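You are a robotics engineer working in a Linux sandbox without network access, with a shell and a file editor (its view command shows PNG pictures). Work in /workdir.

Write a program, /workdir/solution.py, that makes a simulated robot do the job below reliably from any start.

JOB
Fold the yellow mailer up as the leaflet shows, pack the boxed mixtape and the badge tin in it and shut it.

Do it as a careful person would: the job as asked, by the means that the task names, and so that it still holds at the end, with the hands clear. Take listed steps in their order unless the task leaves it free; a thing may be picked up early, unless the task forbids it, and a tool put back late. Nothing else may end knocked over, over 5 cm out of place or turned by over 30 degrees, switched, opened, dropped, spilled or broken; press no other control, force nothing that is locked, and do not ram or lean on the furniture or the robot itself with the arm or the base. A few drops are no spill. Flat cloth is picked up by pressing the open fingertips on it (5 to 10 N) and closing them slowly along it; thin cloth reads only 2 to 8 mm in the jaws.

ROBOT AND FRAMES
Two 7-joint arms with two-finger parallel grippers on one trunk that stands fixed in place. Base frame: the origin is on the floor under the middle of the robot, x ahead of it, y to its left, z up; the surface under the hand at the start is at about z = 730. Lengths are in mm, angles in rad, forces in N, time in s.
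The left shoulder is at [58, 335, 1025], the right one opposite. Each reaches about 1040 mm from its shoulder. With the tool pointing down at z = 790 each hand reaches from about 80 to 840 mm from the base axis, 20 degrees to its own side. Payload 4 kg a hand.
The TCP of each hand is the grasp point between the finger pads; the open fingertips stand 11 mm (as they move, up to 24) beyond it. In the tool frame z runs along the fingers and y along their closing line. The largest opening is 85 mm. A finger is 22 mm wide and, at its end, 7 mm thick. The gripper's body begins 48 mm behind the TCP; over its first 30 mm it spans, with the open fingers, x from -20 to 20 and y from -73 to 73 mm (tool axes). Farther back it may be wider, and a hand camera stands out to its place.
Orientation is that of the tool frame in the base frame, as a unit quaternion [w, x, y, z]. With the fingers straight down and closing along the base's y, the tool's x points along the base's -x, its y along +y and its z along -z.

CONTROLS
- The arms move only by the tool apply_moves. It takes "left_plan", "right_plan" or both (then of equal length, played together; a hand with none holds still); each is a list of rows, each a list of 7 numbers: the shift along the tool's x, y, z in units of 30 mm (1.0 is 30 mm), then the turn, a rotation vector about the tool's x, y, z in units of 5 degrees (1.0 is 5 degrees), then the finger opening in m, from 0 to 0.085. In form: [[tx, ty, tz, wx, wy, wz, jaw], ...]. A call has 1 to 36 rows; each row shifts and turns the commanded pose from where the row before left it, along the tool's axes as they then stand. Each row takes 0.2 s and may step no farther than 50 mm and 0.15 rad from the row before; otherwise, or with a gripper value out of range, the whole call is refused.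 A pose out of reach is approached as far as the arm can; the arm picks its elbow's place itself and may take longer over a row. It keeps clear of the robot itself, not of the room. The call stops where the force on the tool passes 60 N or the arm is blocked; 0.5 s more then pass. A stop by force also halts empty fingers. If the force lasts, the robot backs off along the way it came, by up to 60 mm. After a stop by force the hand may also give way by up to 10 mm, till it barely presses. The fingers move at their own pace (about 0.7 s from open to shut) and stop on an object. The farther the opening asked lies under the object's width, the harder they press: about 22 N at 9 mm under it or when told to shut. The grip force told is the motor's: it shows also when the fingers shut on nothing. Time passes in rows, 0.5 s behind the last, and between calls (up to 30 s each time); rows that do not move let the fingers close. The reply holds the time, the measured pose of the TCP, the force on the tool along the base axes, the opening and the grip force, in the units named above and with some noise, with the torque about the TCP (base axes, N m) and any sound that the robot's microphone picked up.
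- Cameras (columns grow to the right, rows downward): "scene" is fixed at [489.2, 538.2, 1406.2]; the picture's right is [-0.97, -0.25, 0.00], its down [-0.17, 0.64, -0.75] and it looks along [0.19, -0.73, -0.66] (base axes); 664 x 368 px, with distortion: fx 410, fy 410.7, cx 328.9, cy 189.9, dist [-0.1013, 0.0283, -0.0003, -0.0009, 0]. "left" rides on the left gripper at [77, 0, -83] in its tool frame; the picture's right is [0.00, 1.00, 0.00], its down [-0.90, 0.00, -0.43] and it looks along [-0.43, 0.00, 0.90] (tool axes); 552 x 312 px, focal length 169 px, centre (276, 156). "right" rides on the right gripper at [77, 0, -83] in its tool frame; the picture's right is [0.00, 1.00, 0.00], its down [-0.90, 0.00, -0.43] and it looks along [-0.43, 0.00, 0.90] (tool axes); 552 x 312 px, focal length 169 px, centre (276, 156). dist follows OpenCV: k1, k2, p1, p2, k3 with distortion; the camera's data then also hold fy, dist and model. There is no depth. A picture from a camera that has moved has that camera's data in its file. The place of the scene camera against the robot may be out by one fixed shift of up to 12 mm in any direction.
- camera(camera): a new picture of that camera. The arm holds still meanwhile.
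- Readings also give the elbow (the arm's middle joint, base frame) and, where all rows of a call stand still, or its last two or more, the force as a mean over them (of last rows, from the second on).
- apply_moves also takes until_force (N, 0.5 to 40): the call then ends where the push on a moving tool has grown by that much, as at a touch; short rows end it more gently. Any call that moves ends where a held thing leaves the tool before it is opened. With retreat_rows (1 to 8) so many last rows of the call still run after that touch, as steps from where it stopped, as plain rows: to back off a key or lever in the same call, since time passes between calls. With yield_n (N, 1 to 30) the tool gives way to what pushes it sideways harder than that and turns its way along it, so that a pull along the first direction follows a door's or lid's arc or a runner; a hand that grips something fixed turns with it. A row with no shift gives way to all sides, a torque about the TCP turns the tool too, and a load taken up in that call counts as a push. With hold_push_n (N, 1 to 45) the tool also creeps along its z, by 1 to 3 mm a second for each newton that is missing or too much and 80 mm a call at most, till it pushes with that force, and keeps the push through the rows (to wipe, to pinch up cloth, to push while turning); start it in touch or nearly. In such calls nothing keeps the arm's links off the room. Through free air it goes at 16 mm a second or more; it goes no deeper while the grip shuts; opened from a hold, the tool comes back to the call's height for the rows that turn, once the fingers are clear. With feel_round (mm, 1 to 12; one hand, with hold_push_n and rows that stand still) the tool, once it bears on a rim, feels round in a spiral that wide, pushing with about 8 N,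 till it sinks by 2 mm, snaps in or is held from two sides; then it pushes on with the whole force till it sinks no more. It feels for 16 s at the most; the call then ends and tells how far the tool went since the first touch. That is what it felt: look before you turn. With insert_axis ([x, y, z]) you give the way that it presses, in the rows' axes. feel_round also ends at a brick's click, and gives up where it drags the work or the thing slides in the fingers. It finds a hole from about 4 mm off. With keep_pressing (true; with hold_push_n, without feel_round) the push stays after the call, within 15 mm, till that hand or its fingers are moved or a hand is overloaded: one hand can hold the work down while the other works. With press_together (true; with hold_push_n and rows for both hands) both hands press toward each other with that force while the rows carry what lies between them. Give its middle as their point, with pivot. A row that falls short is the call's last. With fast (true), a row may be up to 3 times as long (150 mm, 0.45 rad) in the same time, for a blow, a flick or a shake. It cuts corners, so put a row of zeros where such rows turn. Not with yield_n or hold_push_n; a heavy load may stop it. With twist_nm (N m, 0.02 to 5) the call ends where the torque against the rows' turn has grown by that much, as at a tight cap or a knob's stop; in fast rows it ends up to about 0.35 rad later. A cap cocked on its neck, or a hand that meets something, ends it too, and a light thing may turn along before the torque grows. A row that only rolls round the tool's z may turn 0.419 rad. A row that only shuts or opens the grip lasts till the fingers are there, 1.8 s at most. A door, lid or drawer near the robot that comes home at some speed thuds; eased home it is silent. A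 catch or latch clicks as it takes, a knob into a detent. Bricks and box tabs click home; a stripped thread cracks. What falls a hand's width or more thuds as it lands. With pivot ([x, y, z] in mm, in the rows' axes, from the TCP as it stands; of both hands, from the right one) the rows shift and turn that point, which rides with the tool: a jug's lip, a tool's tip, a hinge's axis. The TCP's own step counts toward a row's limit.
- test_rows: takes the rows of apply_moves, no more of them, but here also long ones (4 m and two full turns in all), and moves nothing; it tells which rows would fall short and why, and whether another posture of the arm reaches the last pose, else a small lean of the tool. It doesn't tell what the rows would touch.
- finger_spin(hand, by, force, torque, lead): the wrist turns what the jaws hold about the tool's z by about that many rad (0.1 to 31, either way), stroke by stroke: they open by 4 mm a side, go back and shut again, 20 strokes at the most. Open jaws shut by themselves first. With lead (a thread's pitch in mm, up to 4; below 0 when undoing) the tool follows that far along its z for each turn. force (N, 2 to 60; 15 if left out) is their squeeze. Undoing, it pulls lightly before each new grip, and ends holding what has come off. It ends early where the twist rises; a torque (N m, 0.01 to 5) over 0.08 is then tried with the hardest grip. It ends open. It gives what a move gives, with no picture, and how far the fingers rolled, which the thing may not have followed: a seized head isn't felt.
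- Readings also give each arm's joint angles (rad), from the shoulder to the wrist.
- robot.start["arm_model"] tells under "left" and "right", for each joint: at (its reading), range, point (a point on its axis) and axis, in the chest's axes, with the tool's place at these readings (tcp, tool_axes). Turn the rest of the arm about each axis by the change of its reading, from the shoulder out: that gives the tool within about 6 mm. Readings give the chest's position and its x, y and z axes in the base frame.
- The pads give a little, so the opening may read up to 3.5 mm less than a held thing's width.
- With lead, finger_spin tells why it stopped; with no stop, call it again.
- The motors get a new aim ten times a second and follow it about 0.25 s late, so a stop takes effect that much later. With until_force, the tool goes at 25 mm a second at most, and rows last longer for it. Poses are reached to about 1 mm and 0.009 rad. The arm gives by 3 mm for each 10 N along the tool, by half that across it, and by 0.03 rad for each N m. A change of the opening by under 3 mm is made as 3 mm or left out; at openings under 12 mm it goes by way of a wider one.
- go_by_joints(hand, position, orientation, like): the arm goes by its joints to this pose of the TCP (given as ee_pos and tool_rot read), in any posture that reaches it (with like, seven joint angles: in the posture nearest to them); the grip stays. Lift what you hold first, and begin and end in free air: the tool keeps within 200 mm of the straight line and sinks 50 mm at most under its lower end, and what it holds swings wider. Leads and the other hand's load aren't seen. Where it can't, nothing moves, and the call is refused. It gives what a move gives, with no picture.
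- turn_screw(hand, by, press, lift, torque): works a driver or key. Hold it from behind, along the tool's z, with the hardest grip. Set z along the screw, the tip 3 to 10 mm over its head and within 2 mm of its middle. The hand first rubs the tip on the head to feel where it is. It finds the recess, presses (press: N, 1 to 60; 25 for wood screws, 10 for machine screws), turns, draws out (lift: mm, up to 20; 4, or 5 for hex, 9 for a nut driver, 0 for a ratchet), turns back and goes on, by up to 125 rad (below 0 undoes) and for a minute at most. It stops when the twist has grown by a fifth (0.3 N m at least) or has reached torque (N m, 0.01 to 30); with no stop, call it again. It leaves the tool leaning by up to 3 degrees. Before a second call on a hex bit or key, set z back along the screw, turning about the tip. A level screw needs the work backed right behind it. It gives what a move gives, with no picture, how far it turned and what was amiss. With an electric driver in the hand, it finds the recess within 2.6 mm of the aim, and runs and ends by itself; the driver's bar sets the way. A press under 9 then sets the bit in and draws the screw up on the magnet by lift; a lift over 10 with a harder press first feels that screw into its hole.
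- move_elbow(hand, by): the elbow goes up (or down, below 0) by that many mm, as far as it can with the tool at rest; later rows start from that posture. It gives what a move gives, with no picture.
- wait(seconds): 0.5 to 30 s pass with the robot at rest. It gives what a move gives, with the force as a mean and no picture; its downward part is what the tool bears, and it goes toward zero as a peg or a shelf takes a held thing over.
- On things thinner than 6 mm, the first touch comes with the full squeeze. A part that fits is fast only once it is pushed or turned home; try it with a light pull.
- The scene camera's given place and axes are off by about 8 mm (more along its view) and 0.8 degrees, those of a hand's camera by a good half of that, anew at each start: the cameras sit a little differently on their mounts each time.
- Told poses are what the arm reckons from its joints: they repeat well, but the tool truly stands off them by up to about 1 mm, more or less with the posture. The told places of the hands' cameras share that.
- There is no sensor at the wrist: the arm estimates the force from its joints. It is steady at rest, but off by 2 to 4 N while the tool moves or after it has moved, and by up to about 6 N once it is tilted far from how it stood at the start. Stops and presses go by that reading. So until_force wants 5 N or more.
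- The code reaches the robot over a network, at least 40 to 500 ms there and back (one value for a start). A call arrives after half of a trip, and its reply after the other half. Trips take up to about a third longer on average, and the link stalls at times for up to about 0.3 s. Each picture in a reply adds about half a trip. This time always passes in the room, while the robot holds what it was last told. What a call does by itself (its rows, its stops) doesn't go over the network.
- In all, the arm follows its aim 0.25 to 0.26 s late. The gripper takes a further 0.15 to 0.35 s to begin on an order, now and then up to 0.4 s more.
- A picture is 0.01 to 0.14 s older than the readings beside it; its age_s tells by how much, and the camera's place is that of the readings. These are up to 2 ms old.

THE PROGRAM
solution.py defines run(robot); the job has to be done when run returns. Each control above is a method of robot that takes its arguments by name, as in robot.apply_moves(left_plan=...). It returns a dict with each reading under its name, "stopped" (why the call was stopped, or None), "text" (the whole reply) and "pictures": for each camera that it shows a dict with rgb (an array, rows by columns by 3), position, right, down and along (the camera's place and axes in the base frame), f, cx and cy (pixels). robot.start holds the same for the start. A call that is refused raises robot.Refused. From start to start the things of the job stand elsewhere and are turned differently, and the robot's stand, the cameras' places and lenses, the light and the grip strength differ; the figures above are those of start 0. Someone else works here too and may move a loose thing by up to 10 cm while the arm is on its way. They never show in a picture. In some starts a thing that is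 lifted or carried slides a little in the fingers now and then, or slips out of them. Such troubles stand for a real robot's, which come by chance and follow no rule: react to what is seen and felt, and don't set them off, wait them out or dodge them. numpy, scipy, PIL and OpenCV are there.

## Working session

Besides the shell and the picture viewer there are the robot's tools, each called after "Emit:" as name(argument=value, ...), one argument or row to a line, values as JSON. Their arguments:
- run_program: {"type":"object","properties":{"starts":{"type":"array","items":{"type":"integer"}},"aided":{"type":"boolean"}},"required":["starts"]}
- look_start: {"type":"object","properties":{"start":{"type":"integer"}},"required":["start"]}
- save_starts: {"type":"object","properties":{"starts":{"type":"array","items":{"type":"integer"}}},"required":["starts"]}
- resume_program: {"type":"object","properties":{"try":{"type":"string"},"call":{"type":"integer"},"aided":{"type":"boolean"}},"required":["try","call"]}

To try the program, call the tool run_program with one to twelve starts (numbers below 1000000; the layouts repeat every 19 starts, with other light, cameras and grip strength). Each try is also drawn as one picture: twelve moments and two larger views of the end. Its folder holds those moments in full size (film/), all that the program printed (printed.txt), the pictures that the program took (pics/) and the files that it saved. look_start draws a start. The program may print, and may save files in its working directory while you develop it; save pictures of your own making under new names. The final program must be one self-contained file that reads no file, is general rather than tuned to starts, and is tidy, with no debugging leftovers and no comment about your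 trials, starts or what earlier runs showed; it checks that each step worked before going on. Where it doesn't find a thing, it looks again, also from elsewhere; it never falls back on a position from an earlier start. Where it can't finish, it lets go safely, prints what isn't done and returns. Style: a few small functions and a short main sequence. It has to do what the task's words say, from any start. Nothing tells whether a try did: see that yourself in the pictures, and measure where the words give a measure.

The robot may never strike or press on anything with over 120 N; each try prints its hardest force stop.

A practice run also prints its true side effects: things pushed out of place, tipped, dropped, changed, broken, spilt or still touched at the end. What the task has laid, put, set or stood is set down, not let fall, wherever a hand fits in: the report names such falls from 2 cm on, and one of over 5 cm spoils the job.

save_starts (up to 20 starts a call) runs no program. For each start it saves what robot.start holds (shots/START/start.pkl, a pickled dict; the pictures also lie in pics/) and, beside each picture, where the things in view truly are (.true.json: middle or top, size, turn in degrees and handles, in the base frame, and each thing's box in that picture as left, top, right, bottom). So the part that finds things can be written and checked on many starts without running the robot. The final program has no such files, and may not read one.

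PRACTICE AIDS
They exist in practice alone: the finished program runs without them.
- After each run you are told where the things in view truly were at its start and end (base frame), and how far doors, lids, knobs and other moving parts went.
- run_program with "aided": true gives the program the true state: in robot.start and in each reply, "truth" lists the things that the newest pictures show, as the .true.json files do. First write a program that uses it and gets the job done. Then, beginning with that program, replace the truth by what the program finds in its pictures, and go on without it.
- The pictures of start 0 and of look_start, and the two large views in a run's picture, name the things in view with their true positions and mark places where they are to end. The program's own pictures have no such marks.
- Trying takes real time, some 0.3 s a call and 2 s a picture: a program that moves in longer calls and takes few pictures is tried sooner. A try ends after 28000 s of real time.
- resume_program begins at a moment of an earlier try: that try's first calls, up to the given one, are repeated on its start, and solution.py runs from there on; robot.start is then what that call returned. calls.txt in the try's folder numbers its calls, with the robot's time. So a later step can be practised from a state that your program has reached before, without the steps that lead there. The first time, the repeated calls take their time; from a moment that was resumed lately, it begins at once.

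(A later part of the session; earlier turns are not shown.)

Emit:
run_program(
  starts=[20,22,24,25,26,27,29,30,31,32,35,36],
  aided=true,
)

```text
start 20: the program ran to its end; ended at 13 s after 11 calls; force stops 0; side effects: none; picture: runs/042_start20/film.png
truly, at the start (base frame, mm): yellow mailer middle [623.0, 18.0, 731.0], turned -105.0 degrees; boxed mixtape middle [864.0, 165.0, 764.0], turned -95.0 degrees; yellow mailer inside top [627.0, 17.0, 733.0], turned -105.0 degrees; badge tin middle [657.0, -257.0, 740.0], turned -101.0 degrees; yellow mailer right inner wall middle [576.0, -159.0, 731.0], turned to 0.0 degrees (shut 90.0, open 0.0); yellow mailer right wall top middle [583.0, -132.0, 731.0], turned to 0.0 degrees (shut 90.0, open 0.0); yellow mailer right front ear middle [518.0, -81.0, 731.0], turned to -0.0 degrees (shut 90.0, open 0.0); yellow mailer right outer wall middle [590.0, -105.0, 731.0], turned to 0.0 degrees (shut 90.0, open 0.0); yellow mailer right back ear middle [664.0, -119.0, 731.0], turned to 0.0 degrees (shut 90.0, open 0.0); yellow mailer left front ear middle [581.0, 156.0, 731.0], turned to -0.0 degrees (shut 90.0, open 0.0); yellow mailer front wall middle [549.0, 38.0, 731.0], turned to 0.0 degrees (shut 90.0, open 0.0); yellow mailer right lid wing middle [743.0, -127.0, 731.0], turned to 0.0 degrees (shut 90.0, open 0.0); yellow mailer left outer wall middle [656.0, 142.0, 731.0], turned to 0.0 degrees (shut 90.0, open 0.0); yellow mailer left wall top middle [663.0, 169.0, 731.0], turned to 0.0 degrees (shut 90.0, open 0.0); yellow mailer left inner wall middle [670.0, 195.0, 731.0], turned to 0.0 degrees (shut 90.0, open 0.0); yellow mailer back wall middle [697.0, -1.0, 731.0], turned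 to -0.0 degrees (shut 90.0, open 0.0)
truly, at the end (base frame, mm): yellow mailer middle [623.0, 18.0, 731.0], turned -105.0 degrees; boxed mixtape middle [864.0, 165.0, 764.0], turned -95.0 degrees; yellow mailer inside top [627.0, 17.0, 733.0], turned -105.0 degrees; badge tin middle [657.0, -257.0, 740.0], turned -101.0 degrees; yellow mailer right inner wall middle [576.0, -159.0, 731.0], turned to 0.0 degrees (shut 90.0, open 0.0); yellow mailer right wall top middle [583.0, -132.0, 731.0], turned to 0.0 degrees (shut 90.0, open 0.0); yellow mailer left front ear middle [581.0, 156.0, 731.0], turned to -0.0 degrees (shut 90.0, open 0.0); yellow mailer right outer wall middle [590.0, -105.0, 731.0], turned to 0.0 degrees (shut 90.0, open 0.0); yellow mailer left inner wall middle [670.0, 195.0, 731.0], turned to 0.0 degrees (shut 90.0, open 0.0); yellow mailer left wall top middle [663.0, 169.0, 731.0], turned to 0.0 degrees (shut 90.0, open 0.0); yellow mailer right back ear middle [664.0, -119.0, 731.0], turned to 0.0 degrees (shut 90.0, open 0.0); yellow mailer left outer wall middle [656.0, 142.0, 731.0], turned to 0.0 degrees (shut 90.0, open 0.0); yellow mailer right front ear middle [518.0, -81.0, 731.0], turned to -0.0 degrees (shut 90.0, open 0.0); yellow mailer right lid wing middle [743.0, -127.0, 731.0], turned to 0.0 degrees (shut 90.0, open 0.0); yellow mailer left back ear middle [727.0, 117.0, 731.0], turned to 0.0 degrees (shut 90.0, open 0.0); yellow mailer front wall middle [549.0, 38.0, 731.0], turned to 0.0 degrees (shut 90.0, open 0.0)
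truly, parts that move: yellow mailer right inner wall turns from 90 (shut) to 0 (open) degrees: 0 at the start, 0 to 0 on the way, 0 at the end; yellow mailer right wall top turns from 90 (shut) to 0 (open) degrees: 0 at the start, 0 to 0 on the way, 0 at the end; yellow mailer right front ear turns from 90 (shut) to 0 (open) degrees: -0 at the start, -0 to -0 on the way, -0 at the end; yellow mailer right outer wall turns from 90 (shut) to 0 (open) degrees: 0 at the start, 0 to 0 on the way, 0 at the end; yellow mailer right back ear turns from 90 (shut) to 0 (open) degrees: 0 at the start, 0 to 0 on the way, 0 at the end; yellow mailer left front ear turns from 90 (shut) to 0 (open) degrees: -0 at the start, -0 to -0 on the way, -0 at the end; yellow mailer front wall turns from 90 (shut) to 0 (open) degrees: 0 at the start, 0 to 0 on the way, 0 at the end; yellow mailer right lid wing turns from 90 (shut) to 0 (open) degrees: 0 at the start, 0 to 0 on the way, 0 at the end

start 22: the program ran to its end; ended at 23 s after 11 calls; force stops 0; side effects: none; picture: runs/042_start22/film.png
truly, at the start (base frame, mm): yellow mailer middle [634.0, 4.0, 731.0], turned -110.0 degrees; boxed mixtape middle [691.0, 276.0, 764.0], turned -58.0 degrees; yellow mailer inside top [638.0, 2.0, 733.0], turned -110.0 degrees; badge tin middle [747.0, -341.0, 740.0], turned -85.0 degrees; yellow mailer left front ear middle [605.0, 145.0, 731.0], turned to -0.0 degrees (shut 90.0, open 0.0); yellow mailer left inner wall middle [696.0, 176.0, 731.0], turned to 0.0 degrees (shut 90.0, open 0.0); yellow mailer left wall top middle [687.0, 150.0, 731.0], turned to 0.0 degrees (shut 90.0, open 0.0); yellow mailer left outer wall middle [678.0, 124.0, 731.0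], turned to 0.0 degrees (shut 90.0, open 0.0); yellow mailer front wall middle [562.0, 30.0, 731.0], turned to 0.0 degrees (shut 90.0, open 0.0); yellow mailer left back ear middle [747.0, 93.0, 731.0], turned to 0.0 degrees (shut 90.0, open 0.0); yellow mailer back wall middle [707.0, -23.0, 731.0], turned to -0.0 degrees (shut 90.0, open 0.0); yellow mailer left lid wing middle [816.0, 54.0, 731.0], turned to 0.0 degrees (shut 90.0, open 0.0); yellow mailer right front ear middle [521.0, -86.0, 731.0], turned to -0.0 degrees (shut 90.0, open 0.0)
truly, at the end (base frame, mm): yellow mailer middle [634.0, 4.0, 731.0], turned -110.0 degrees; boxed mixtape middle [691.0, 276.0, 764.0], turned -58.0 degrees; yellow mailer inside top [638.0, 2.0, 733.0], turned -110.0 degrees; badge tin middle [747.0, -341.0, 740.0], turned -85.0 degrees; yellow mailer left front ear middle [605.0, 145.0, 731.0], turned to -0.0 degrees (shut 90.0, open 0.0); yellow mailer right inner wall middle [572.0, -169.0, 731.0], turned to 0.0 degrees (shut 90.0, open 0.0); yellow mailer right wall top middle [581.0, -143.0, 731.0], turned to 0.0 degrees (shut 90.0, open 0.0); yellow mailer right back ear middle [664.0, -137.0, 731.0], turned to 0.0 degrees (shut 90.0, open 0.0); yellow mailer right outer wall middle [591.0, -117.0, 731.0], turned to 0.0 degrees (shut 90.0, open 0.0); yellow mailer left wall top middle [687.0, 150.0, 731.0], turned to 0.0 degrees (shut 90.0, open 0.0); yellow mailer left inner wall middle [696.0, 176.0, 731.0], turned to 0.0 degrees (shut 90.0, open 0.0); yellow mailer left outer wall middle [678.0, 124.0, 731.0], turned to 0.0 degrees (shut 90.0, open 0.0); yellow mailer right lid wing middle [742.0, -152.0, 731.0], turned to 0.0 degrees (shut 90.0, open 0.0);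 yellow mailer right front ear middle [521.0, -86.0, 731.0], turned to -0.0 degrees (shut 90.0, open 0.0); yellow mailer left back ear middle [747.0, 93.0, 731.0], turned to 0.0 degrees (shut 90.0, open 0.0); yellow mailer front wall middle [562.0, 30.0, 731.0], turned to 0.0 degrees (shut 90.0, open 0.0)
truly, parts that move: yellow mailer left front ear turns from 90 (shut) to 0 (open) degrees: -0 at the start, -0 to -0 on the way, -0 at the end; yellow mailer left inner wall turns from 90 (shut) to 0 (open) degrees: 0 at the start, 0 to 0 on the way, 0 at the end; yellow mailer left wall top turns from 90 (shut) to 0 (open) degrees: 0 at the start, 0 to 0 on the way, 0 at the end; yellow mailer left outer wall turns from 90 (shut) to 0 (open) degrees: 0 at the start, 0 to 0 on the way, 0 at the end; yellow mailer front wall turns from 90 (shut) to 0 (open) degrees: 0 at the start, 0 to 0 on the way, 0 at the end; yellow mailer left back ear turns from 90 (shut) to 0 (open) degrees: 0 at the start, 0 to 0 on the way, 0 at the end; yellow mailer back wall turns from 90 (shut) to 0 (open) degrees: -0 at the start, -0 to -0 on the way, -0 at the end; yellow mailer left lid wing turns from 90 (shut) to 0 (open) degrees: 0 at the start, 0 to 0 on the way, 0 at the end

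start 24: the program ran to its end; ended at 16 s after 11 calls; force stops 0; side effects: none; picture: runs/042_start24/film.png
truly, at the start (base frame, mm): yellow mailer middle [609.0, -90.0, 731.0], turned -86.0 degrees; boxed mixtape middle [705.0, 257.0, 764.0], turned -105.0 degrees; yellow mailer inside top [613.0, -90.0, 733.0], turned -86.0 degrees; badge tin middle [773.0, -296.0, 740.0], turned -113.0 degrees; yellow mailer right inner wall middle [622.0, -273.0, 731.0], turned to 0.0 degrees (shut 90.0, open 0.0); yellow mailer right front ear middle [543.0, -218.0, 731.0], turned to -0.0 degrees (shut 90.0, open 0.0); yellow mailer right wall top middle [620.0, -246.0, 731.0], turned to 0.0 degrees (shut 90.0, open 0.0); yellow mailer left inner wall middle [597.0, 93.0, 731.0], turned to 0.0 degrees (shut 90.0, open 0.0); yellow mailer right outer wall middle [618.0, -218.0, 731.0], turned to 0.0 degrees (shut 90.0, open 0.0); yellow mailer left wall top middle [599.0, 65.0, 731.0], turned to 0.0 degrees (shut 90.0, open 0.0); yellow mailer left front ear middle [525.0, 27.0, 731.0], turned to -0.0 degrees (shut 90.0, open 0.0); yellow mailer left outer wall middle [600.0, 38.0, 731.0], turned to 0.0 degrees (shut 90.0, open 0.0); yellow mailer right back ear middle [694.0, -207.0, 731.0], turned to 0.0 degrees (shut 90.0, open 0.0); yellow mailer left back ear middle [676.0, 37.0, 731.0], turned to 0.0 degrees (shut 90.0, open 0.0); yellow mailer front wall middle [533.0, -96.0, 731.0], turned to 0.0 degrees (shut 90.0, open 0.0); yellow mailer right lid wing middle [770.0, -189.0, 731.0], turned to 0.0 degrees (shut 90.0, open 0.0)
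truly, at the end (base frame, mm): yellow mailer middle [609.0, -90.0, 731.0], turned -86.0 degrees; boxed mixtape middle [705.0, 257.0, 764.0], turned -105.0 degrees; yellow mailer inside top [613.0, -90.0, 733.0], turned -86.0 degrees; badge tin middle [773.0, -296.0, 740.0], turned -113.0 degrees; yellow mailer left inner wall middle [597.0, 93.0, 731.0], turned to 0.0 degrees (shut 90.0, open 0.0); yellow mailer right inner wall middle [622.0, -273.0, 731.0], turned to 0.0 degrees (shut 90.0, open 0.0); yellow mailer left wall top middle [599.0, 65.0, 731.0], turned to 0.0 degrees (shut 90.0, open 0.0); yellow mailer right wall top middle [620.0, -246.0, 731.0], turned to 0.0 degrees (shut 90.0, open 0.0); yellow mailer left outer wall middle [600.0, 38.0, 731.0], turned to 0.0 degrees (shut 90.0, open 0.0); yellow mailer right outer wall middle [618.0, -218.0, 731.0], turned to 0.0 degrees (shut 90.0, open 0.0); yellow mailer right front ear middle [543.0, -218.0, 731.0], turned to -0.0 degrees (shut 90.0, open 0.0); yellow mailer left front ear middle [525.0, 27.0, 731.0], turned to -0.0 degrees (shut 90.0, open 0.0); yellow mailer left back ear middle [676.0, 37.0, 731.0], turned to 0.0 degrees (shut 90.0, open 0.0); yellow mailer right back ear middle [694.0, -207.0, 731.0], turned to 0.0 degrees (shut 90.0, open 0.0); yellow mailer left lid wing middle [755.0, 30.0, 731.0], turned to 0.0 degrees (shut 90.0, open 0.0); yellow mailer front wall middle [533.0, -96.0, 731.0], turned to 0.0 degrees (shut 90.0, open 0.0)
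truly, parts that move: yellow mailer right inner wall turns from 90 (shut) to 0 (open) degrees: 0 at the start, 0 to 0 on the way, 0 at the end; yellow mailer right front ear turns from 90 (shut) to 0 (open) degrees: -0 at the start, -0 to -0 on the way, -0 at the end; yellow mailer right wall top turns from 90 (shut) to 0 (open) degrees: 0 at the start, 0 to 0 on the way, 0 at the end; yellow mailer left inner wall turns from 90 (shut) to 0 (open) degrees: 0 at the start, 0 to 0 on the way, 0 at the end; yellow mailer right outer wall turns from 90 (shut) to 0 (open) degrees: 0 at the start, 0 to 0 on the way, 0 at the end; yellow mailer left wall top turns from 90 (shut) to 0 (open) degrees: 0 at the start, 0 to 0 on the way, 0 at the end; yellow mailer left front ear turns from 90 (shut) to 0 (open) degrees: -0 at the start, -0 to -0 on the way, -0 at the end; yellow mailer left outer wall turns from 90 (shut) to 0 (open) degrees: 0 at the start, 0 to 0 on the way, 0 at the end

start 25: the program ran to its end; ended at 12 s after 11 calls; force stops 0; side effects: none; picture: runs/042_start25/film.png
truly, at the start (base frame, mm): yellow mailer middle [587.0, 86.0, 731.0], turned -81.0 degrees; boxed mixtape middle [788.0, 279.0, 764.0], turned -55.0 degrees; yellow mailer inside top [591.0, 86.0, 733.0], turned -81.0 degrees; badge tin middle [688.0, -223.0, 740.0], turned -74.0 degrees; yellow mailer right front ear middle [531.0, -47.0, 731.0], turned to -0.0 degrees (shut 90.0, open 0.0); yellow mailer right inner wall middle [615.0, -95.0, 731.0], turned to 0.0 degrees (shut 90.0, open 0.0); yellow mailer right wall top middle [611.0, -68.0, 731.0], turned to 0.0 degrees (shut 90.0, open 0.0); yellow mailer right outer wall middle [607.0, -41.0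, 731.0], turned to 0.0 degrees (shut 90.0, open 0.0); yellow mailer right back ear middle [681.0, -24.0, 731.0], turned to 0.0 degrees (shut 90.0, open 0.0); yellow mailer front wall middle [511.0, 74.0, 731.0], turned to 0.0 degrees (shut 90.0, open 0.0); yellow mailer left front ear middle [493.0, 195.0, 731.0], turned to -0.0 degrees (shut 90.0, open 0.0); yellow mailer left inner wall middle [559.0, 267.0, 731.0], turned to 0.0 degrees (shut 90.0, open 0.0); yellow mailer left wall top middle [563.0, 240.0, 731.0], turned to 0.0 degrees (shut 90.0, open 0.0); yellow mailer left outer wall middle [567.0, 212.0, 731.0], turned to 0.0 degrees (shut 90.0, open 0.0); yellow mailer back wall middle [663.0, 98.0, 731.0], turned to -0.0 degrees (shut 90.0, open 0.0); yellow mailer right lid wing middle [756.0, 1.0, 731.0], turned to 0.0 degrees (shut 90.0, open 0.0)
truly, at the end (base frame, mm): yellow mailer middle [587.0, 86.0, 731.0], turned -81.0 degrees; boxed mixtape middle [788.0, 279.0, 764.0], turned -55.0 degrees; yellow mailer inside top [591.0, 86.0, 733.0], turned -81.0 degrees; badge tin middle [688.0, -223.0, 740.0], turned -74.0 degrees; yellow mailer left inner wall middle [559.0, 267.0, 731.0], turned to 0.0 degrees (shut 90.0, open 0.0); yellow mailer left wall top middle [563.0, 240.0, 731.0], turned to 0.0 degrees (shut 90.0, open 0.0); yellow mailer right inner wall middle [615.0, -95.0, 731.0], turned to 0.0 degrees (shut 90.0, open 0.0); yellow mailer right wall top middle [611.0, -68.0, 731.0], turned to 0.0 degrees (shut 90.0, open 0.0); yellow mailer left outer wall middle [567.0, 212.0, 731.0], turned to 0.0 degrees (shut 90.0, open 0.0); yellow mailer right front ear middle [531.0, -47.0, 731.0], turned to -0.0 degrees (shut 90.0, open 0.0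); yellow mailer right outer wall middle [607.0, -41.0, 731.0], turned to 0.0 degrees (shut 90.0, open 0.0); yellow mailer left back ear middle [643.0, 219.0, 731.0], turned to 0.0 degrees (shut 90.0, open 0.0); yellow mailer left front ear middle [493.0, 195.0, 731.0], turned to -0.0 degrees (shut 90.0, open 0.0); yellow mailer right back ear middle [681.0, -24.0, 731.0], turned to 0.0 degrees (shut 90.0, open 0.0); yellow mailer left lid wing middle [722.0, 218.0, 731.0], turned to 0.0 degrees (shut 90.0, open 0.0); yellow mailer front wall middle [511.0, 74.0, 731.0], turned to 0.0 degrees (shut 90.0, open 0.0)
truly, parts that move: yellow mailer right front ear turns from 90 (shut) to 0 (open) degrees: -0 at the start, -0 to -0 on the way, -0 at the end; yellow mailer right inner wall turns from 90 (shut) to 0 (open) degrees: 0 at the start, 0 to 0 on the way, 0 at the end; yellow mailer right wall top turns from 90 (shut) to 0 (open) degrees: 0 at the start, 0 to 0 on the way, 0 at the end; yellow mailer right outer wall turns from 90 (shut) to 0 (open) degrees: 0 at the start, 0 to 0 on the way, 0 at the end; yellow mailer right back ear turns from 90 (shut) to 0 (open) degrees: 0 at the start, 0 to 0 on the way, 0 at the end; yellow mailer front wall turns from 90 (shut) to 0 (open) degrees: 0 at the start, 0 to 0 on the way, 0 at the end; yellow mailer left front ear turns from 90 (shut) to 0 (open) degrees: -0 at the start, -0 to -0 on the way, -0 at the end; yellow mailer left inner wall turns from 90 (shut) to 0 (open) degrees: 0 at the start, 0 to 0 on the way, 0 at the end

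start 26: the program ran to its end; ended at 13 s after 11 calls; force stops 0; side effects: none; picture: runs/042_start26/film.png
truly, at the start (base frame, mm): yellow mailer middle [625.0, -74.0, 731.0], turned -111.0 degrees; boxed mixtape middle [701.0, 240.0, 764.0], turned -92.0 degrees; yellow mailer inside top [629.0, -76.0, 733.0], turned -111.0 degrees; badge tin middle [713.0, -391.0, 740.0], turned -114.0 degrees; yellow mailer right inner wall middle [561.0, -246.0, 731.0], turned to 0.0 degrees (shut 90.0, open 0.0); yellow mailer right wall top middle [571.0, -220.0, 731.0], turned to 0.0 degrees (shut 90.0, open 0.0); yellow mailer right outer wall middle [580.0, -194.0, 731.0], turned to 0.0 degrees (shut 90.0, open 0.0); yellow mailer right back ear middle [653.0, -215.0, 731.0], turned to 0.0 degrees (shut 90.0, open 0.0); yellow mailer right front ear middle [511.0, -162.0, 731.0], turned to -0.0 degrees (shut 90.0, open 0.0); yellow mailer left front ear middle [597.0, 67.0, 731.0], turned to -0.0 degrees (shut 90.0, open 0.0); yellow mailer right lid wing middle [731.0, -231.0, 731.0], turned to 0.0 degrees (shut 90.0, open 0.0); yellow mailer left inner wall middle [689.0, 97.0, 731.0], turned to 0.0 degrees (shut 90.0, open 0.0); yellow mailer left wall top middle [680.0, 72.0, 731.0], turned to 0.0 degrees (shut 90.0, open 0.0); yellow mailer left outer wall middle [670.0, 46.0, 731.0], turned to 0.0 degrees (shut 90.0, open 0.0); yellow mailer front wall middle [553.0, -47.0, 731.0], turned to 0.0 degrees (shut 90.0, open 0.0); yellow mailer back wall middle [697.0, -101.0, 731.0], turned to -0.0 degrees (shut 90.0, open 0.0)
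truly, at the end (base frame, mm): yellow mailer middle [625.0, -74.0, 731.0], turned -111.0 degrees; boxed mixtape middle [701.0, 240.0, 764.0], turned -92.0 degrees; yellow mailer inside top [629.0, -76.0, 733.0], turned -111.0 degrees; yellow mailer left front ear middle [597.0, 67.0, 731.0], turned to -0.0 degrees (shut 90.0, open 0.0); yellow mailer right inner wall middle [561.0, -246.0, 731.0], turned to 0.0 degrees (shut 90.0, open 0.0); yellow mailer right wall top middle [571.0, -220.0, 731.0], turned to 0.0 degrees (shut 90.0, open 0.0); yellow mailer right back ear middle [653.0, -215.0, 731.0], turned to 0.0 degrees (shut 90.0, open 0.0); yellow mailer right outer wall middle [580.0, -194.0, 731.0], turned to 0.0 degrees (shut 90.0, open 0.0); yellow mailer left wall top middle [680.0, 72.0, 731.0], turned to 0.0 degrees (shut 90.0, open 0.0); yellow mailer left inner wall middle [689.0, 97.0, 731.0], turned to 0.0 degrees (shut 90.0, open 0.0); yellow mailer left outer wall middle [670.0, 46.0, 731.0], turned to 0.0 degrees (shut 90.0, open 0.0); yellow mailer right lid wing middle [731.0, -231.0, 731.0], turned to 0.0 degrees (shut 90.0, open 0.0); yellow mailer right front ear middle [511.0, -162.0, 731.0], turned to -0.0 degrees (shut 90.0, open 0.0); yellow mailer left back ear middle [739.0, 14.0, 731.0], turned to 0.0 degrees (shut 90.0, open 0.0); yellow mailer front wall middle [553.0, -47.0, 731.0], turned to 0.0 degrees (shut 90.0, open 0.0); yellow mailer back wall middle [697.0, -101.0, 731.0], turned to -0.0 degrees (shut 90.0, open 0.0)
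truly, parts that move: yellow mailer right inner wall turns from 90 (shut) to 0 (open) degrees: 0 at the start, 0 to 0 on the way, 0 at the end; yellow mailer right wall top turns from 90 (shut) to 0 (open) degrees: 0 at the start, 0 to 0 on the way, 0 at the end; yellow mailer right outer wall turns from 90 (shut) to 0 (open) degrees: 0 at the start, 0 to 0 on the way, 0 at the end; yellow mailer right back ear turns from 90 (shut) to 0 (open) degrees: 0 at the start, 0 to 0 on the way, 0 at the end; yellow mailer right front ear turns from 90 (shut) to 0 (open) degrees: -0 at the start, -0 to -0 on the way, -0 at the end; yellow mailer left front ear turns from 90 (shut) to 0 (open) degrees: -0 at the start, -0 to -0 on the way, -0 at the end; yellow mailer right lid wing turns from 90 (shut) to 0 (open) degrees: 0 at the start, 0 to 0 on the way, 0 at the end; yellow mailer left inner wall turns from 90 (shut) to 0 (open) degrees: 0 at the start, 0 to 0 on the way, 0 at the end

start 27: the program ran to its end; ended at 23 s after 11 calls; force stops 0; side effects: none; picture: runs/042_start27/film.png
truly, at the start (base frame, mm): yellow mailer middle [603.0, -83.0, 731.0], turned -104.0 degrees; boxed mixtape middle [728.0, 287.0, 764.0], turned -72.0 degrees; yellow mailer inside top [607.0, -84.0, 733.0], turned -104.0 degrees; badge tin middle [664.0, -338.0, 740.0], turned -65.0 degrees; yellow mailer right front ear middle [500.0, -184.0, 731.0], turned to -0.0 degrees (shut 90.0, open 0.0); yellow mailer right inner wall middle [560.0, -261.0, 731.0], turned to 0.0 degrees (shut 90.0, open 0.0); yellow mailer right wall top middle [566.0, -235.0, 731.0], turned to 0.0 degrees (shut 90.0, open 0.0); yellow mailer right outer wall middle [573.0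, -208.0, 731.0], turned to 0.0 degrees (shut 90.0, open 0.0); yellow mailer right back ear middle [647.0, -220.0, 731.0], turned to 0.0 degrees (shut 90.0, open 0.0); yellow mailer front wall middle [528.0, -65.0, 731.0], turned to 0.0 degrees (shut 90.0, open 0.0); yellow mailer back wall middle [678.0, -101.0, 731.0], turned to -0.0 degrees (shut 90.0, open 0.0); yellow mailer right lid wing middle [726.0, -226.0, 731.0], turned to 0.0 degrees (shut 90.0, open 0.0); yellow mailer lid middle [751.0, -119.0, 731.0], turned to -0.0 degrees (shut 90.0, open 0.0); yellow mailer left front ear middle [558.0, 54.0, 731.0], turned to -0.0 degrees (shut 90.0, open 0.0); yellow mailer left outer wall middle [633.0, 41.0, 731.0], turned to 0.0 degrees (shut 90.0, open 0.0)
truly, at the end (base frame, mm): yellow mailer middle [603.0, -83.0, 731.0], turned -104.0 degrees; boxed mixtape middle [728.0, 287.0, 764.0], turned -72.0 degrees; yellow mailer inside top [607.0, -84.0, 733.0], turned -104.0 degrees; badge tin middle [664.0, -338.0, 740.0], turned -65.0 degrees; yellow mailer right inner wall middle [560.0, -261.0, 731.0], turned to 0.0 degrees (shut 90.0, open 0.0); yellow mailer right wall top middle [566.0, -235.0, 731.0], turned to 0.0 degrees (shut 90.0, open 0.0); yellow mailer left front ear middle [558.0, 54.0, 731.0], turned to -0.0 degrees (shut 90.0, open 0.0); yellow mailer right outer wall middle [573.0, -208.0, 731.0], turned to 0.0 degrees (shut 90.0, open 0.0); yellow mailer left inner wall middle [646.0, 95.0, 731.0], turned to 0.0 degrees (shut 90.0, open 0.0); yellow mailer left wall top middle [640.0, 68.0, 731.0], turned to 0.0 degrees (shut 90.0, open 0.0); yellow mailer left outer wall middle [633.0, 41.0, 731.0], turned to 0.0 degrees (shut 90.0,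 open 0.0); yellow mailer right back ear middle [647.0, -220.0, 731.0], turned to 0.0 degrees (shut 90.0, open 0.0); yellow mailer right front ear middle [500.0, -184.0, 731.0], turned to -0.0 degrees (shut 90.0, open 0.0); yellow mailer left back ear middle [705.0, 18.0, 731.0], turned to 0.0 degrees (shut 90.0, open 0.0); yellow mailer right lid wing middle [726.0, -226.0, 731.0], turned to 0.0 degrees (shut 90.0, open 0.0); yellow mailer front wall middle [528.0, -65.0, 731.0], turned to 0.0 degrees (shut 90.0, open 0.0)
truly, parts that move: yellow mailer right front ear turns from 90 (shut) to 0 (open) degrees: -0 at the start, -0 to -0 on the way, -0 at the end; yellow mailer right inner wall turns from 90 (shut) to 0 (open) degrees: 0 at the start, 0 to 0 on the way, 0 at the end; yellow mailer right wall top turns from 90 (shut) to 0 (open) degrees: 0 at the start, 0 to 0 on the way, 0 at the end; yellow mailer right outer wall turns from 90 (shut) to 0 (open) degrees: 0 at the start, 0 to 0 on the way, 0 at the end; yellow mailer right back ear turns from 90 (shut) to 0 (open) degrees: 0 at the start, 0 to 0 on the way, 0 at the end; yellow mailer front wall turns from 90 (shut) to 0 (open) degrees: 0 at the start, 0 to 0 on the way, 0 at the end; yellow mailer back wall turns from 90 (shut) to 0 (open) degrees: -0 at the start, -0 to -0 on the way, -0 at the end; yellow mailer right lid wing turns from 90 (shut) to 0 (open) degrees: 0 at the start, 0 to 0 on the way, 0 at the end

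start 29: the program ran to its end; ended at 13 s after 11 calls; force stops 0; side effects: none; picture: runs/042_start29/film.png
truly, at the start (base frame, mm): yellow mailer middle [597.0, -97.0, 731.0], turned -87.0 degrees; boxed mixtape middle [690.0, 230.0, 764.0], turned -59.0 degrees; yellow mailer inside top [601.0, -97.0, 733.0], turned -87.0 degrees; badge tin middle [812.0, -269.0, 740.0], turned -78.0 degrees; yellow mailer left inner wall middle [587.0, 85.0, 731.0], turned to 0.0 degrees (shut 90.0, open 0.0); yellow mailer left wall top middle [588.0, 58.0, 731.0], turned to 0.0 degrees (shut 90.0, open 0.0); yellow mailer right front ear middle [529.0, -224.0, 731.0], turned to -0.0 degrees (shut 90.0, open 0.0); yellow mailer left outer wall middle [590.0, 30.0, 731.0], turned to 0.0 degrees (shut 90.0, open 0.0); yellow mailer left front ear middle [515.0, 21.0, 731.0], turned to -0.0 degrees (shut 90.0, open 0.0); yellow mailer right outer wall middle [605.0, -225.0, 731.0], turned to 0.0 degrees (shut 90.0, open 0.0); yellow mailer right wall top middle [606.0, -253.0, 731.0], turned to 0.0 degrees (shut 90.0, open 0.0); yellow mailer right inner wall middle [608.0, -280.0, 731.0], turned to 0.0 degrees (shut 90.0, open 0.0); yellow mailer left back ear middle [666.0, 29.0, 731.0], turned to 0.0 degrees (shut 90.0, open 0.0); yellow mailer front wall middle [521.0, -102.0, 731.0], turned to 0.0 degrees (shut 90.0, open 0.0); yellow mailer right back ear middle [680.0, -215.0, 731.0], turned to 0.0 degrees (shut 90.0, open 0.0); yellow mailer left lid wing middle [744.0, 21.0, 731.0], turned to 0.0 degrees (shut 90.0, open 0.0)
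truly, at the end (base frame, mm): yellow mailer middle [597.0, -97.0, 731.0], turned -87.0 degrees; boxed mixtape middle [690.0, 230.0, 764.0], turned -59.0 degrees; yellow mailer inside top [601.0, -97.0, 733.0], turned -87.0 degrees; badge tin middle [812.0, -269.0, 740.0], turned -78.0 degrees; yellow mailer left inner wall middle [587.0, 85.0, 731.0], turned to 0.0 degrees (shut 90.0, open 0.0); yellow mailer right inner wall middle [608.0, -280.0, 731.0], turned to 0.0 degrees (shut 90.0, open 0.0); yellow mailer left wall top middle [588.0, 58.0, 731.0], turned to 0.0 degrees (shut 90.0, open 0.0); yellow mailer right wall top middle [606.0, -253.0, 731.0], turned to 0.0 degrees (shut 90.0, open 0.0); yellow mailer left outer wall middle [590.0, 30.0, 731.0], turned to 0.0 degrees (shut 90.0, open 0.0); yellow mailer right outer wall middle [605.0, -225.0, 731.0], turned to 0.0 degrees (shut 90.0, open 0.0); yellow mailer right front ear middle [529.0, -224.0, 731.0], turned to -0.0 degrees (shut 90.0, open 0.0); yellow mailer left front ear middle [515.0, 21.0, 731.0], turned to -0.0 degrees (shut 90.0, open 0.0); yellow mailer left back ear middle [666.0, 29.0, 731.0], turned to 0.0 degrees (shut 90.0, open 0.0); yellow mailer right back ear middle [680.0, -215.0, 731.0], turned to 0.0 degrees (shut 90.0, open 0.0); yellow mailer left lid wing middle [744.0, 21.0, 731.0], turned to 0.0 degrees (shut 90.0, open 0.0); yellow mailer front wall middle [521.0, -102.0, 731.0], turned to 0.0 degrees (shut 90.0, open 0.0)
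truly, parts that move: yellow mailer left inner wall turns from 90 (shut) to 0 (open) degrees: 0 at the start, 0 to 0 on the way, 0 at the end; yellow mailer left wall top turns from 90 (shut) to 0 (open) degrees: 0 at the start, 0 to 0 on the way, 0 at the end; yellow mailer right front ear turns from 90 (shut) to 0 (open) degrees: -0 at the start, -0 to -0 on the way, -0 at the end; yellow mailer left outer wall turns from 90 (shut) to 0 (open) degrees: 0 at the start, 0 to 0 on the way, 0 at the end; yellow mailer left front ear turns from 90 (shut) to 0 (open) degrees: -0 at the start, -0 to -0 on the way, -0 at the end; yellow mailer right outer wall turns from 90 (shut) to 0 (open) degrees: 0 at the start, 0 to 0 on the way, 0 at the end; yellow mailer right wall top turns from 90 (shut) to 0 (open) degrees: 0 at the start, 0 to 0 on the way, 0 at the end; yellow mailer right inner wall turns from 90 (shut) to 0 (open) degrees: 0 at the start, 0 to 0 on the way, 0 at the end

start 30: the program ran to its end; ended at 26 s after 11 calls; force stops 0; side effects: none; picture: runs/042_start30/film.png
truly, at the start (base frame, mm): yellow mailer middle [602.0, -96.0, 731.0], turned -81.0 degrees; boxed mixtape middle [692.0, 231.0, 764.0], turned -63.0 degrees; yellow mailer inside top [606.0, -95.0, 733.0], turned -81.0 degrees; badge tin middle [694.0, -392.0, 740.0], turned -82.0 degrees; yellow mailer right front ear middle [546.0, -229.0, 731.0], turned to -0.0 degrees (shut 90.0, open 0.0); yellow mailer right inner wall middle [630.0, -277.0, 731.0], turned to 0.0 degrees (shut 90.0, open 0.0); yellow mailer right wall top middle [626.0, -250.0, 731.0], turned to 0.0 degrees (shut 90.0, open 0.0); yellow mailer right outer wall middle [622.0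, -222.0, 731.0], turned to 0.0 degrees (shut 90.0, open 0.0); yellow mailer front wall middle [526.0, -108.0, 731.0], turned to 0.0 degrees (shut 90.0, open 0.0); yellow mailer right back ear middle [696.0, -205.0, 731.0], turned to 0.0 degrees (shut 90.0, open 0.0)
truly, at the end (base frame, mm): yellow mailer middle [602.0, -96.0, 731.0], turned -81.0 degrees; boxed mixtape middle [692.0, 231.0, 764.0], turned -63.0 degrees; yellow mailer inside top [606.0, -95.0, 733.0], turned -81.0 degrees; badge tin middle [694.0, -392.0, 740.0], turned -82.0 degrees; yellow mailer left inner wall middle [573.0, 85.0, 731.0], turned to 0.0 degrees (shut 90.0, open 0.0); yellow mailer left wall top middle [577.0, 58.0, 731.0], turned to 0.0 degrees (shut 90.0, open 0.0); yellow mailer right inner wall middle [630.0, -277.0, 731.0], turned to 0.0 degrees (shut 90.0, open 0.0); yellow mailer right wall top middle [626.0, -250.0, 731.0], turned to 0.0 degrees (shut 90.0, open 0.0); yellow mailer left outer wall middle [582.0, 31.0, 731.0], turned to 0.0 degrees (shut 90.0, open 0.0); yellow mailer right front ear middle [546.0, -229.0, 731.0], turned to -0.0 degrees (shut 90.0, open 0.0); yellow mailer right outer wall middle [622.0, -222.0, 731.0], turned to 0.0 degrees (shut 90.0, open 0.0); yellow mailer left back ear middle [657.0, 37.0, 731.0], turned to 0.0 degrees (shut 90.0, open 0.0); yellow mailer left front ear middle [508.0, 13.0, 731.0], turned to -0.0 degrees (shut 90.0, open 0.0); yellow mailer right back ear middle [696.0, -205.0, 731.0], turned to 0.0 degrees (shut 90.0, open 0.0); yellow mailer left lid wing middle [736.0, 36.0, 731.0], turned to 0.0 degrees (shut 90.0, open 0.0); yellow mailer front wall middle [526.0, -108.0, 731.0], turned to 0.0 degrees (shut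 90.0, open 0.0)
truly, parts that move: yellow mailer right front ear turns from 90 (shut) to 0 (open) degrees: -0 at the start, -0 to -0 on the way, -0 at the end; yellow mailer right inner wall turns from 90 (shut) to 0 (open) degrees: 0 at the start, 0 to 0 on the way, 0 at the end; yellow mailer right wall top turns from 90 (shut) to 0 (open) degrees: 0 at the start, 0 to 0 on the way, 0 at the end; yellow mailer right outer wall turns from 90 (shut) to 0 (open) degrees: 0 at the start, 0 to 0 on the way, 0 at the end; yellow mailer front wall turns from 90 (shut) to 0 (open) degrees: 0 at the start, 0 to 0 on the way, 0 at the end; yellow mailer right back ear turns from 90 (shut) to 0 (open) degrees: 0 at the start, 0 to 0 on the way, 0 at the end; yellow mailer left inner wall turns from 90 (shut) to 0 (open) degrees: 0 at the start, 0 to 0 on the way, 0 at the end; yellow mailer left wall top turns from 90 (shut) to 0 (open) degrees: 0 at the start, 0 to 0 on the way, 0 at the end

start 31: the program ran to its end; ended at 35 s after 11 calls; force stops 0; side effects: none; picture: runs/042_start31/film.png
truly, at the start (base frame, mm): yellow mailer middle [608.0, -48.0, 731.0], turned -109.0 degrees; boxed mixtape middle [788.0, 155.0, 764.0], turned -94.0 degrees; yellow mailer inside top [612.0, -49.0, 733.0], turned -109.0 degrees; badge tin middle [786.0, -362.0, 740.0], turned -113.0 degrees
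truly, at the end (base frame, mm): yellow mailer middle [608.0, -48.0, 731.0], turned -109.0 degrees; boxed mixtape middle [788.0, 155.0, 764.0], turned -94.0 degrees; yellow mailer inside top [612.0, -49.0, 733.0], turned -109.0 degrees; badge tin middle [786.0, -362.0, 740.0], turned -113.0 degrees; yellow mailer right inner wall middle [548.0, -221.0, 731.0], turned to 0.0 degrees (shut 90.0, open 0.0); yellow mailer left front ear middle [578.0, 93.0, 731.0], turned to -0.0 degrees (shut 90.0, open 0.0); yellow mailer right wall top middle [557.0, -195.0, 731.0], turned to 0.0 degrees (shut 90.0, open 0.0); yellow mailer right back ear middle [639.0, -189.0, 731.0], turned to 0.0 degrees (shut 90.0, open 0.0); yellow mailer right outer wall middle [566.0, -169.0, 731.0], turned to 0.0 degrees (shut 90.0, open 0.0); yellow mailer left wall top middle [660.0, 99.0, 731.0], turned to 0.0 degrees (shut 90.0, open 0.0); yellow mailer left inner wall middle [669.0, 125.0, 731.0], turned to 0.0 degrees (shut 90.0, open 0.0); yellow mailer left outer wall middle [651.0, 73.0, 731.0], turned to 0.0 degrees (shut 90.0, open 0.0); yellow mailer right front ear middle [496.0, -138.0, 731.0], turned to -0.0 degrees (shut 90.0, open 0.0); yellow mailer right lid wing middle [717.0, -202.0, 731.0], turned to 0.0 degrees (shut 90.0, open 0.0); yellow mailer left back ear middle [720.0, 43.0, 731.0], turned to 0.0 degrees (shut 90.0, open 0.0); yellow mailer front wall middle [536.0, -23.0, 731.0], turned to 0.0 degrees (shut 90.0, open 0.0)
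truly, parts that move: yellow mailer left front ear turns from 90 (shut) to 0 (open) degrees: -0 at the start, -0 to -0 on the way, -0 at the end; yellow mailer left inner wall turns from 90 (shut) to 0 (open) degrees: 0 at the start, 0 to 0 on the way, 0 at the end; yellow mailer left wall top turns from 90 (shut) to 0 (open) degrees: 0 at the start, 0 to 0 on the way, 0 at the end; yellow mailer left outer wall turns from 90 (shut) to 0 (open) degrees: 0 at the start, 0 to 0 on the way, 0 at the end; yellow mailer front wall turns from 90 (shut) to 0 (open) degrees: 0 at the start, 0 to 0 on the way, 0 at the end; yellow mailer left back ear turns from 90 (shut) to 0 (open) degrees: 0 at the start, 0 to 0 on the way, 0 at the end; yellow mailer back wall turns from 90 (shut) to 0 (open) degrees: -0 at the start, -0 to -0 on the way, -0 at the end; yellow mailer right front ear turns from 90 (shut) to 0 (open) degrees: -0 at the start, -0 to -0 on the way, -0 at the end

start 32: the program ran to its end; ended at 35 s after 11 calls; force stops 0; side effects: none; picture: runs/042_start32/film.png
truly, at the start (base frame, mm): yellow mailer middle [624.0, -3.0, 731.0], turned -103.0 degrees; boxed mixtape middle [741.0, 224.0, 764.0], turned -82.0 degrees; yellow mailer inside top [628.0, -4.0, 733.0], turned -103.0 degrees; badge tin middle [744.0, -261.0, 740.0], turned -84.0 degrees
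truly, at the end (base frame, mm): yellow mailer middle [624.0, -3.0, 731.0], turned -103.0 degrees; boxed mixtape middle [741.0, 224.0, 764.0], turned -82.0 degrees; yellow mailer inside top [628.0, -4.0, 733.0], turned -103.0 degrees; badge tin middle [744.0, -261.0, 740.0], turned -84.0 degrees; yellow mailer right inner wall middle [583.0, -182.0, 731.0], turned to 0.0 degrees (shut 90.0, open 0.0); yellow mailer right wall top middle [589.0, -155.0, 731.0], turned to 0.0 degrees (shut 90.0, open 0.0); yellow mailer left front ear middle [577.0, 133.0, 731.0], turned to -0.0 degrees (shut 90.0, open 0.0); yellow mailer right outer wall middle [595.0, -128.0, 731.0], turned to 0.0 degrees (shut 90.0, open 0.0); yellow mailer left inner wall middle [665.0, 175.0, 731.0], turned to 0.0 degrees (shut 90.0, open 0.0); yellow mailer left wall top middle [659.0, 149.0, 731.0], turned to 0.0 degrees (shut 90.0, open 0.0); yellow mailer left outer wall middle [652.0, 122.0, 731.0], turned to 0.0 degrees (shut 90.0, open 0.0); yellow mailer right back ear middle [670.0, -139.0, 731.0], turned to 0.0 degrees (shut 90.0, open 0.0); yellow mailer right front ear middle [523.0, -106.0, 731.0], turned to -0.0 degrees (shut 90.0, open 0.0); yellow mailer left back ear middle [725.0, 100.0, 731.0], turned to 0.0 degrees (shut 90.0, open 0.0); yellow mailer right lid wing middle [749.0, -144.0, 731.0], turned to 0.0 degrees (shut 90.0, open 0.0); yellow mailer front wall middle [549.0, 14.0, 731.0], turned to 0.0 degrees (shut 90.0, open 0.0)
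truly, parts that move: yellow mailer left front ear turns from 90 (shut) to 0 (open) degrees: -0 at the start, -0 to -0 on the way, -0 at the end; yellow mailer left wall top turns from 90 (shut) to 0 (open) degrees: 0 at the start, 0 to 0 on the way, 0 at the end; yellow mailer left outer wall turns from 90 (shut) to 0 (open) degrees: 0 at the start, 0 to 0 on the way, 0 at the end; yellow mailer left inner wall turns from 90 (shut) to 0 (open) degrees: 0 at the start, 0 to 0 on the way, 0 at the end; yellow mailer front wall turns from 90 (shut) to 0 (open) degrees: 0 at the start, 0 to 0 on the way, 0 at the end; yellow mailer left back ear turns from 90 (shut) to 0 (open) degrees: 0 at the start, 0 to 0 on the way, 0 at the end; yellow mailer back wall turns from 90 (shut) to 0 (open) degrees: -0 at the start, -0 to -0 on the way, -0 at the end; yellow mailer right front ear turns from 90 (shut) to 0 (open) degrees: -0 at the start, -0 to -0 on the way, -0 at the end

start 35: the program ran to its end; ended at 38 s after 11 calls; force stops 0; side effects: none; picture: runs/042_start35/film.png
truly, at the start (base frame, mm): yellow mailer middle [632.0, -134.0, 731.0], turned -97.0 degrees; boxed mixtape middle [764.0, 164.0, 764.0], turned -118.0 degrees; yellow mailer inside top [636.0, -134.0, 733.0], turned -97.0 degrees; badge tin middle [759.0, -337.0, 740.0], turned -94.0 degrees; yellow mailer right inner wall middle [610.0, -316.0, 731.0], turned to 0.0 degrees (shut 90.0, open 0.0); yellow mailer right front ear middle [542.0, -247.0, 731.0], turned to -0.0 degrees (shut 90.0, open 0.0); yellow mailer right wall top middle [614.0, -289.0, 731.0], turned to 0.0 degrees (shut 90.0, open 0.0); yellow mailer right outer wall middle [617.0, -261.0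, 731.0], turned to 0.0 degrees (shut 90.0, open 0.0); yellow mailer right back ear middle [693.0, -264.0, 731.0], turned to 0.0 degrees (shut 90.0, open 0.0); yellow mailer front wall middle [556.0, -125.0, 731.0], turned to 0.0 degrees (shut 90.0, open 0.0); yellow mailer right lid wing middle [772.0, -261.0, 731.0], turned to 0.0 degrees (shut 90.0, open 0.0); yellow mailer back wall middle [709.0, -143.0, 731.0], turned to -0.0 degrees (shut 90.0, open 0.0); yellow mailer lid middle [783.0, -152.0, 731.0], turned to -0.0 degrees (shut 90.0, open 0.0); yellow mailer left front ear middle [571.0, -3.0, 731.0], turned to -0.0 degrees (shut 90.0, open 0.0); yellow mailer left outer wall middle [647.0, -7.0, 731.0], turned to 0.0 degrees (shut 90.0, open 0.0)
truly, at the end (base frame, mm): yellow mailer middle [632.0, -134.0, 731.0], turned -97.0 degrees; boxed mixtape middle [764.0, 164.0, 764.0], turned -118.0 degrees; yellow mailer inside top [636.0, -134.0, 733.0], turned -97.0 degrees; badge tin middle [759.0, -337.0, 740.0], turned -94.0 degrees; yellow mailer right inner wall middle [610.0, -316.0, 731.0], turned to 0.0 degrees (shut 90.0, open 0.0); yellow mailer left inner wall middle [654.0, 48.0, 731.0], turned to 0.0 degrees (shut 90.0, open 0.0); yellow mailer right wall top middle [614.0, -289.0, 731.0], turned to 0.0 degrees (shut 90.0, open 0.0); yellow mailer left wall top middle [650.0, 21.0, 731.0], turned to 0.0 degrees (shut 90.0, open 0.0); yellow mailer right outer wall middle [617.0, -261.0, 731.0], turned to 0.0 degrees (shut 90.0, open 0.0); yellow mailer left outer wall middle [647.0, -7.0, 731.0], turned to 0.0 degrees (shut 90.0, open 0.0); yellow mailer left front ear middle [571.0, -3.0, 731.0], turned to -0.0 degrees (shut 90.0, open 0.0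); yellow mailer right back ear middle [693.0, -264.0, 731.0], turned to 0.0 degrees (shut 90.0, open 0.0); yellow mailer right front ear middle [542.0, -247.0, 731.0], turned to -0.0 degrees (shut 90.0, open 0.0); yellow mailer left back ear middle [722.0, -21.0, 731.0], turned to 0.0 degrees (shut 90.0, open 0.0); yellow mailer right lid wing middle [772.0, -261.0, 731.0], turned to 0.0 degrees (shut 90.0, open 0.0); yellow mailer front wall middle [556.0, -125.0, 731.0], turned to 0.0 degrees (shut 90.0, open 0.0)
truly, parts that move: yellow mailer right inner wall turns from 90 (shut) to 0 (open) degrees: 0 at the start, 0 to 0 on the way, 0 at the end; yellow mailer right front ear turns from 90 (shut) to 0 (open) degrees: -0 at the start, -0 to -0 on the way, -0 at the end; yellow mailer right wall top turns from 90 (shut) to 0 (open) degrees: 0 at the start, 0 to 0 on the way, 0 at the end; yellow mailer right outer wall turns from 90 (shut) to 0 (open) degrees: 0 at the start, 0 to 0 on the way, 0 at the end; yellow mailer right back ear turns from 90 (shut) to 0 (open) degrees: 0 at the start, 0 to 0 on the way, 0 at the end; yellow mailer front wall turns from 90 (shut) to 0 (open) degrees: 0 at the start, 0 to 0 on the way, 0 at the end; yellow mailer right lid wing turns from 90 (shut) to 0 (open) degrees: 0 at the start, 0 to 0 on the way, 0 at the end; yellow mailer back wall turns from 90 (shut) to 0 (open) degrees: -0 at the start, -0 to -0 on the way, -0 at the end

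start 36: the program ran to its end; ended at 26 s after 11 calls; force stops 0; side effects: none; picture: runs/042_start36/film.png
truly, at the start (base frame, mm): yellow mailer middle [635.0, -36.0, 731.0], turned -60.0 degrees; boxed mixtape middle [747.0, 250.0, 764.0], turned -87.0 degrees; yellow mailer inside top [639.0, -34.0, 733.0], turned -60.0 degrees; badge tin middle [643.0, -360.0, 740.0], turned -83.0 degrees; yellow mailer right front ear middle [630.0, -180.0, 731.0], turned to -0.0 degrees (shut 90.0, open 0.0); yellow mailer front wall middle [569.0, -74.0, 731.0], turned to 0.0 degrees (shut 90.0, open 0.0); yellow mailer right outer wall middle [699.0, -147.0, 731.0], turned to 0.0 degrees (shut 90.0, open 0.0); yellow mailer right wall top middle [713.0, -172.0, 731.0], turned to 0.0 degrees (shut 90.0, open 0.0); yellow mailer right inner wall middle [726.0, -195.0, 731.0], turned to 0.0 degrees (shut 90.0, open 0.0); yellow mailer left front ear middle [509.0, 33.0, 731.0], turned to -0.0 degrees (shut 90.0, open 0.0); yellow mailer right back ear middle [762.0, -105.0, 731.0], turned to 0.0 degrees (shut 90.0, open 0.0); yellow mailer back wall middle [702.0, 2.0, 731.0], turned to -0.0 degrees (shut 90.0, open 0.0); yellow mailer left outer wall middle [572.0, 75.0, 731.0], turned to 0.0 degrees (shut 90.0, open 0.0); yellow mailer left wall top middle [558.0, 99.0, 731.0], turned to 0.0 degrees (shut 90.0, open 0.0); yellow mailer left inner wall middle [544.0, 123.0, 731.0], turned to 0.0 degrees (shut 90.0, open 0.0); yellow mailer left back ear middle [640.0, 108.0, 731.0], turned to 0.0 degrees (shut 90.0, open 0.0)
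truly, at the end (base frame, mm): yellow mailer middle [635.0, -36.0, 731.0], turned -60.0 degrees; boxed mixtape middle [747.0, 250.0, 764.0], turned -87.0 degrees; yellow mailer inside top [639.0, -34.0, 733.0], turned -60.0 degrees; badge tin middle [643.0, -360.0, 740.0], turned -83.0 degrees; yellow mailer right front ear middle [630.0, -180.0, 731.0], turned to -0.0 degrees (shut 90.0, open 0.0); yellow mailer left back ear middle [640.0, 108.0, 731.0], turned to 0.0 degrees (shut 90.0, open 0.0); yellow mailer left inner wall middle [544.0, 123.0, 731.0], turned to 0.0 degrees (shut 90.0, open 0.0); yellow mailer left wall top middle [558.0, 99.0, 731.0], turned to 0.0 degrees (shut 90.0, open 0.0); yellow mailer left outer wall middle [572.0, 75.0, 731.0], turned to 0.0 degrees (shut 90.0, open 0.0); yellow mailer left lid wing middle [714.0, 135.0, 731.0], turned to 0.0 degrees (shut 90.0, open 0.0); yellow mailer right wall top middle [713.0, -172.0, 731.0], turned to 0.0 degrees (shut 90.0, open 0.0); yellow mailer right outer wall middle [699.0, -147.0, 731.0], turned to 0.0 degrees (shut 90.0, open 0.0); yellow mailer right inner wall middle [726.0, -195.0, 731.0], turned to 0.0 degrees (shut 90.0, open 0.0); yellow mailer front wall middle [569.0, -74.0, 731.0], turned to 0.0 degrees (shut 90.0, open 0.0); yellow mailer left front ear middle [509.0, 33.0, 731.0], turned to -0.0 degrees (shut 90.0, open 0.0); yellow mailer back wall middle [702.0, 2.0, 731.0], turned to -0.0 degrees (shut 90.0, open 0.0)
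truly, parts that move: yellow mailer right front ear turns from 90 (shut) to 0 (open) degrees: -0 at the start, -0 to -0 on the way, -0 at the end; yellow mailer front wall turns from 90 (shut) to 0 (open) degrees: 0 at the start, 0 to 0 on the way, 0 at the end; yellow mailer right outer wall turns from 90 (shut) to 0 (open) degrees: 0 at the start, 0 to 0 on the way, 0 at the end; yellow mailer right wall top turns from 90 (shut) to 0 (open) degrees: 0 at the start, 0 to 0 on the way, 0 at the end; yellow mailer right inner wall turns from 90 (shut) to 0 (open) degrees: 0 at the start, 0 to 0 on the way, 0 at the end; yellow mailer left front ear turns from 90 (shut) to 0 (open) degrees: -0 at the start, -0 to -0 on the way, -0 at the end; yellow mailer right back ear turns from 90 (shut) to 0 (open) degrees: 0 at the start, 0 to 0 on the way, 0 at the end; yellow mailer back wall turns from 90 (shut) to 0 (open) degrees: -0 at the start, -0 to -0 on the way, -0 at the end
```

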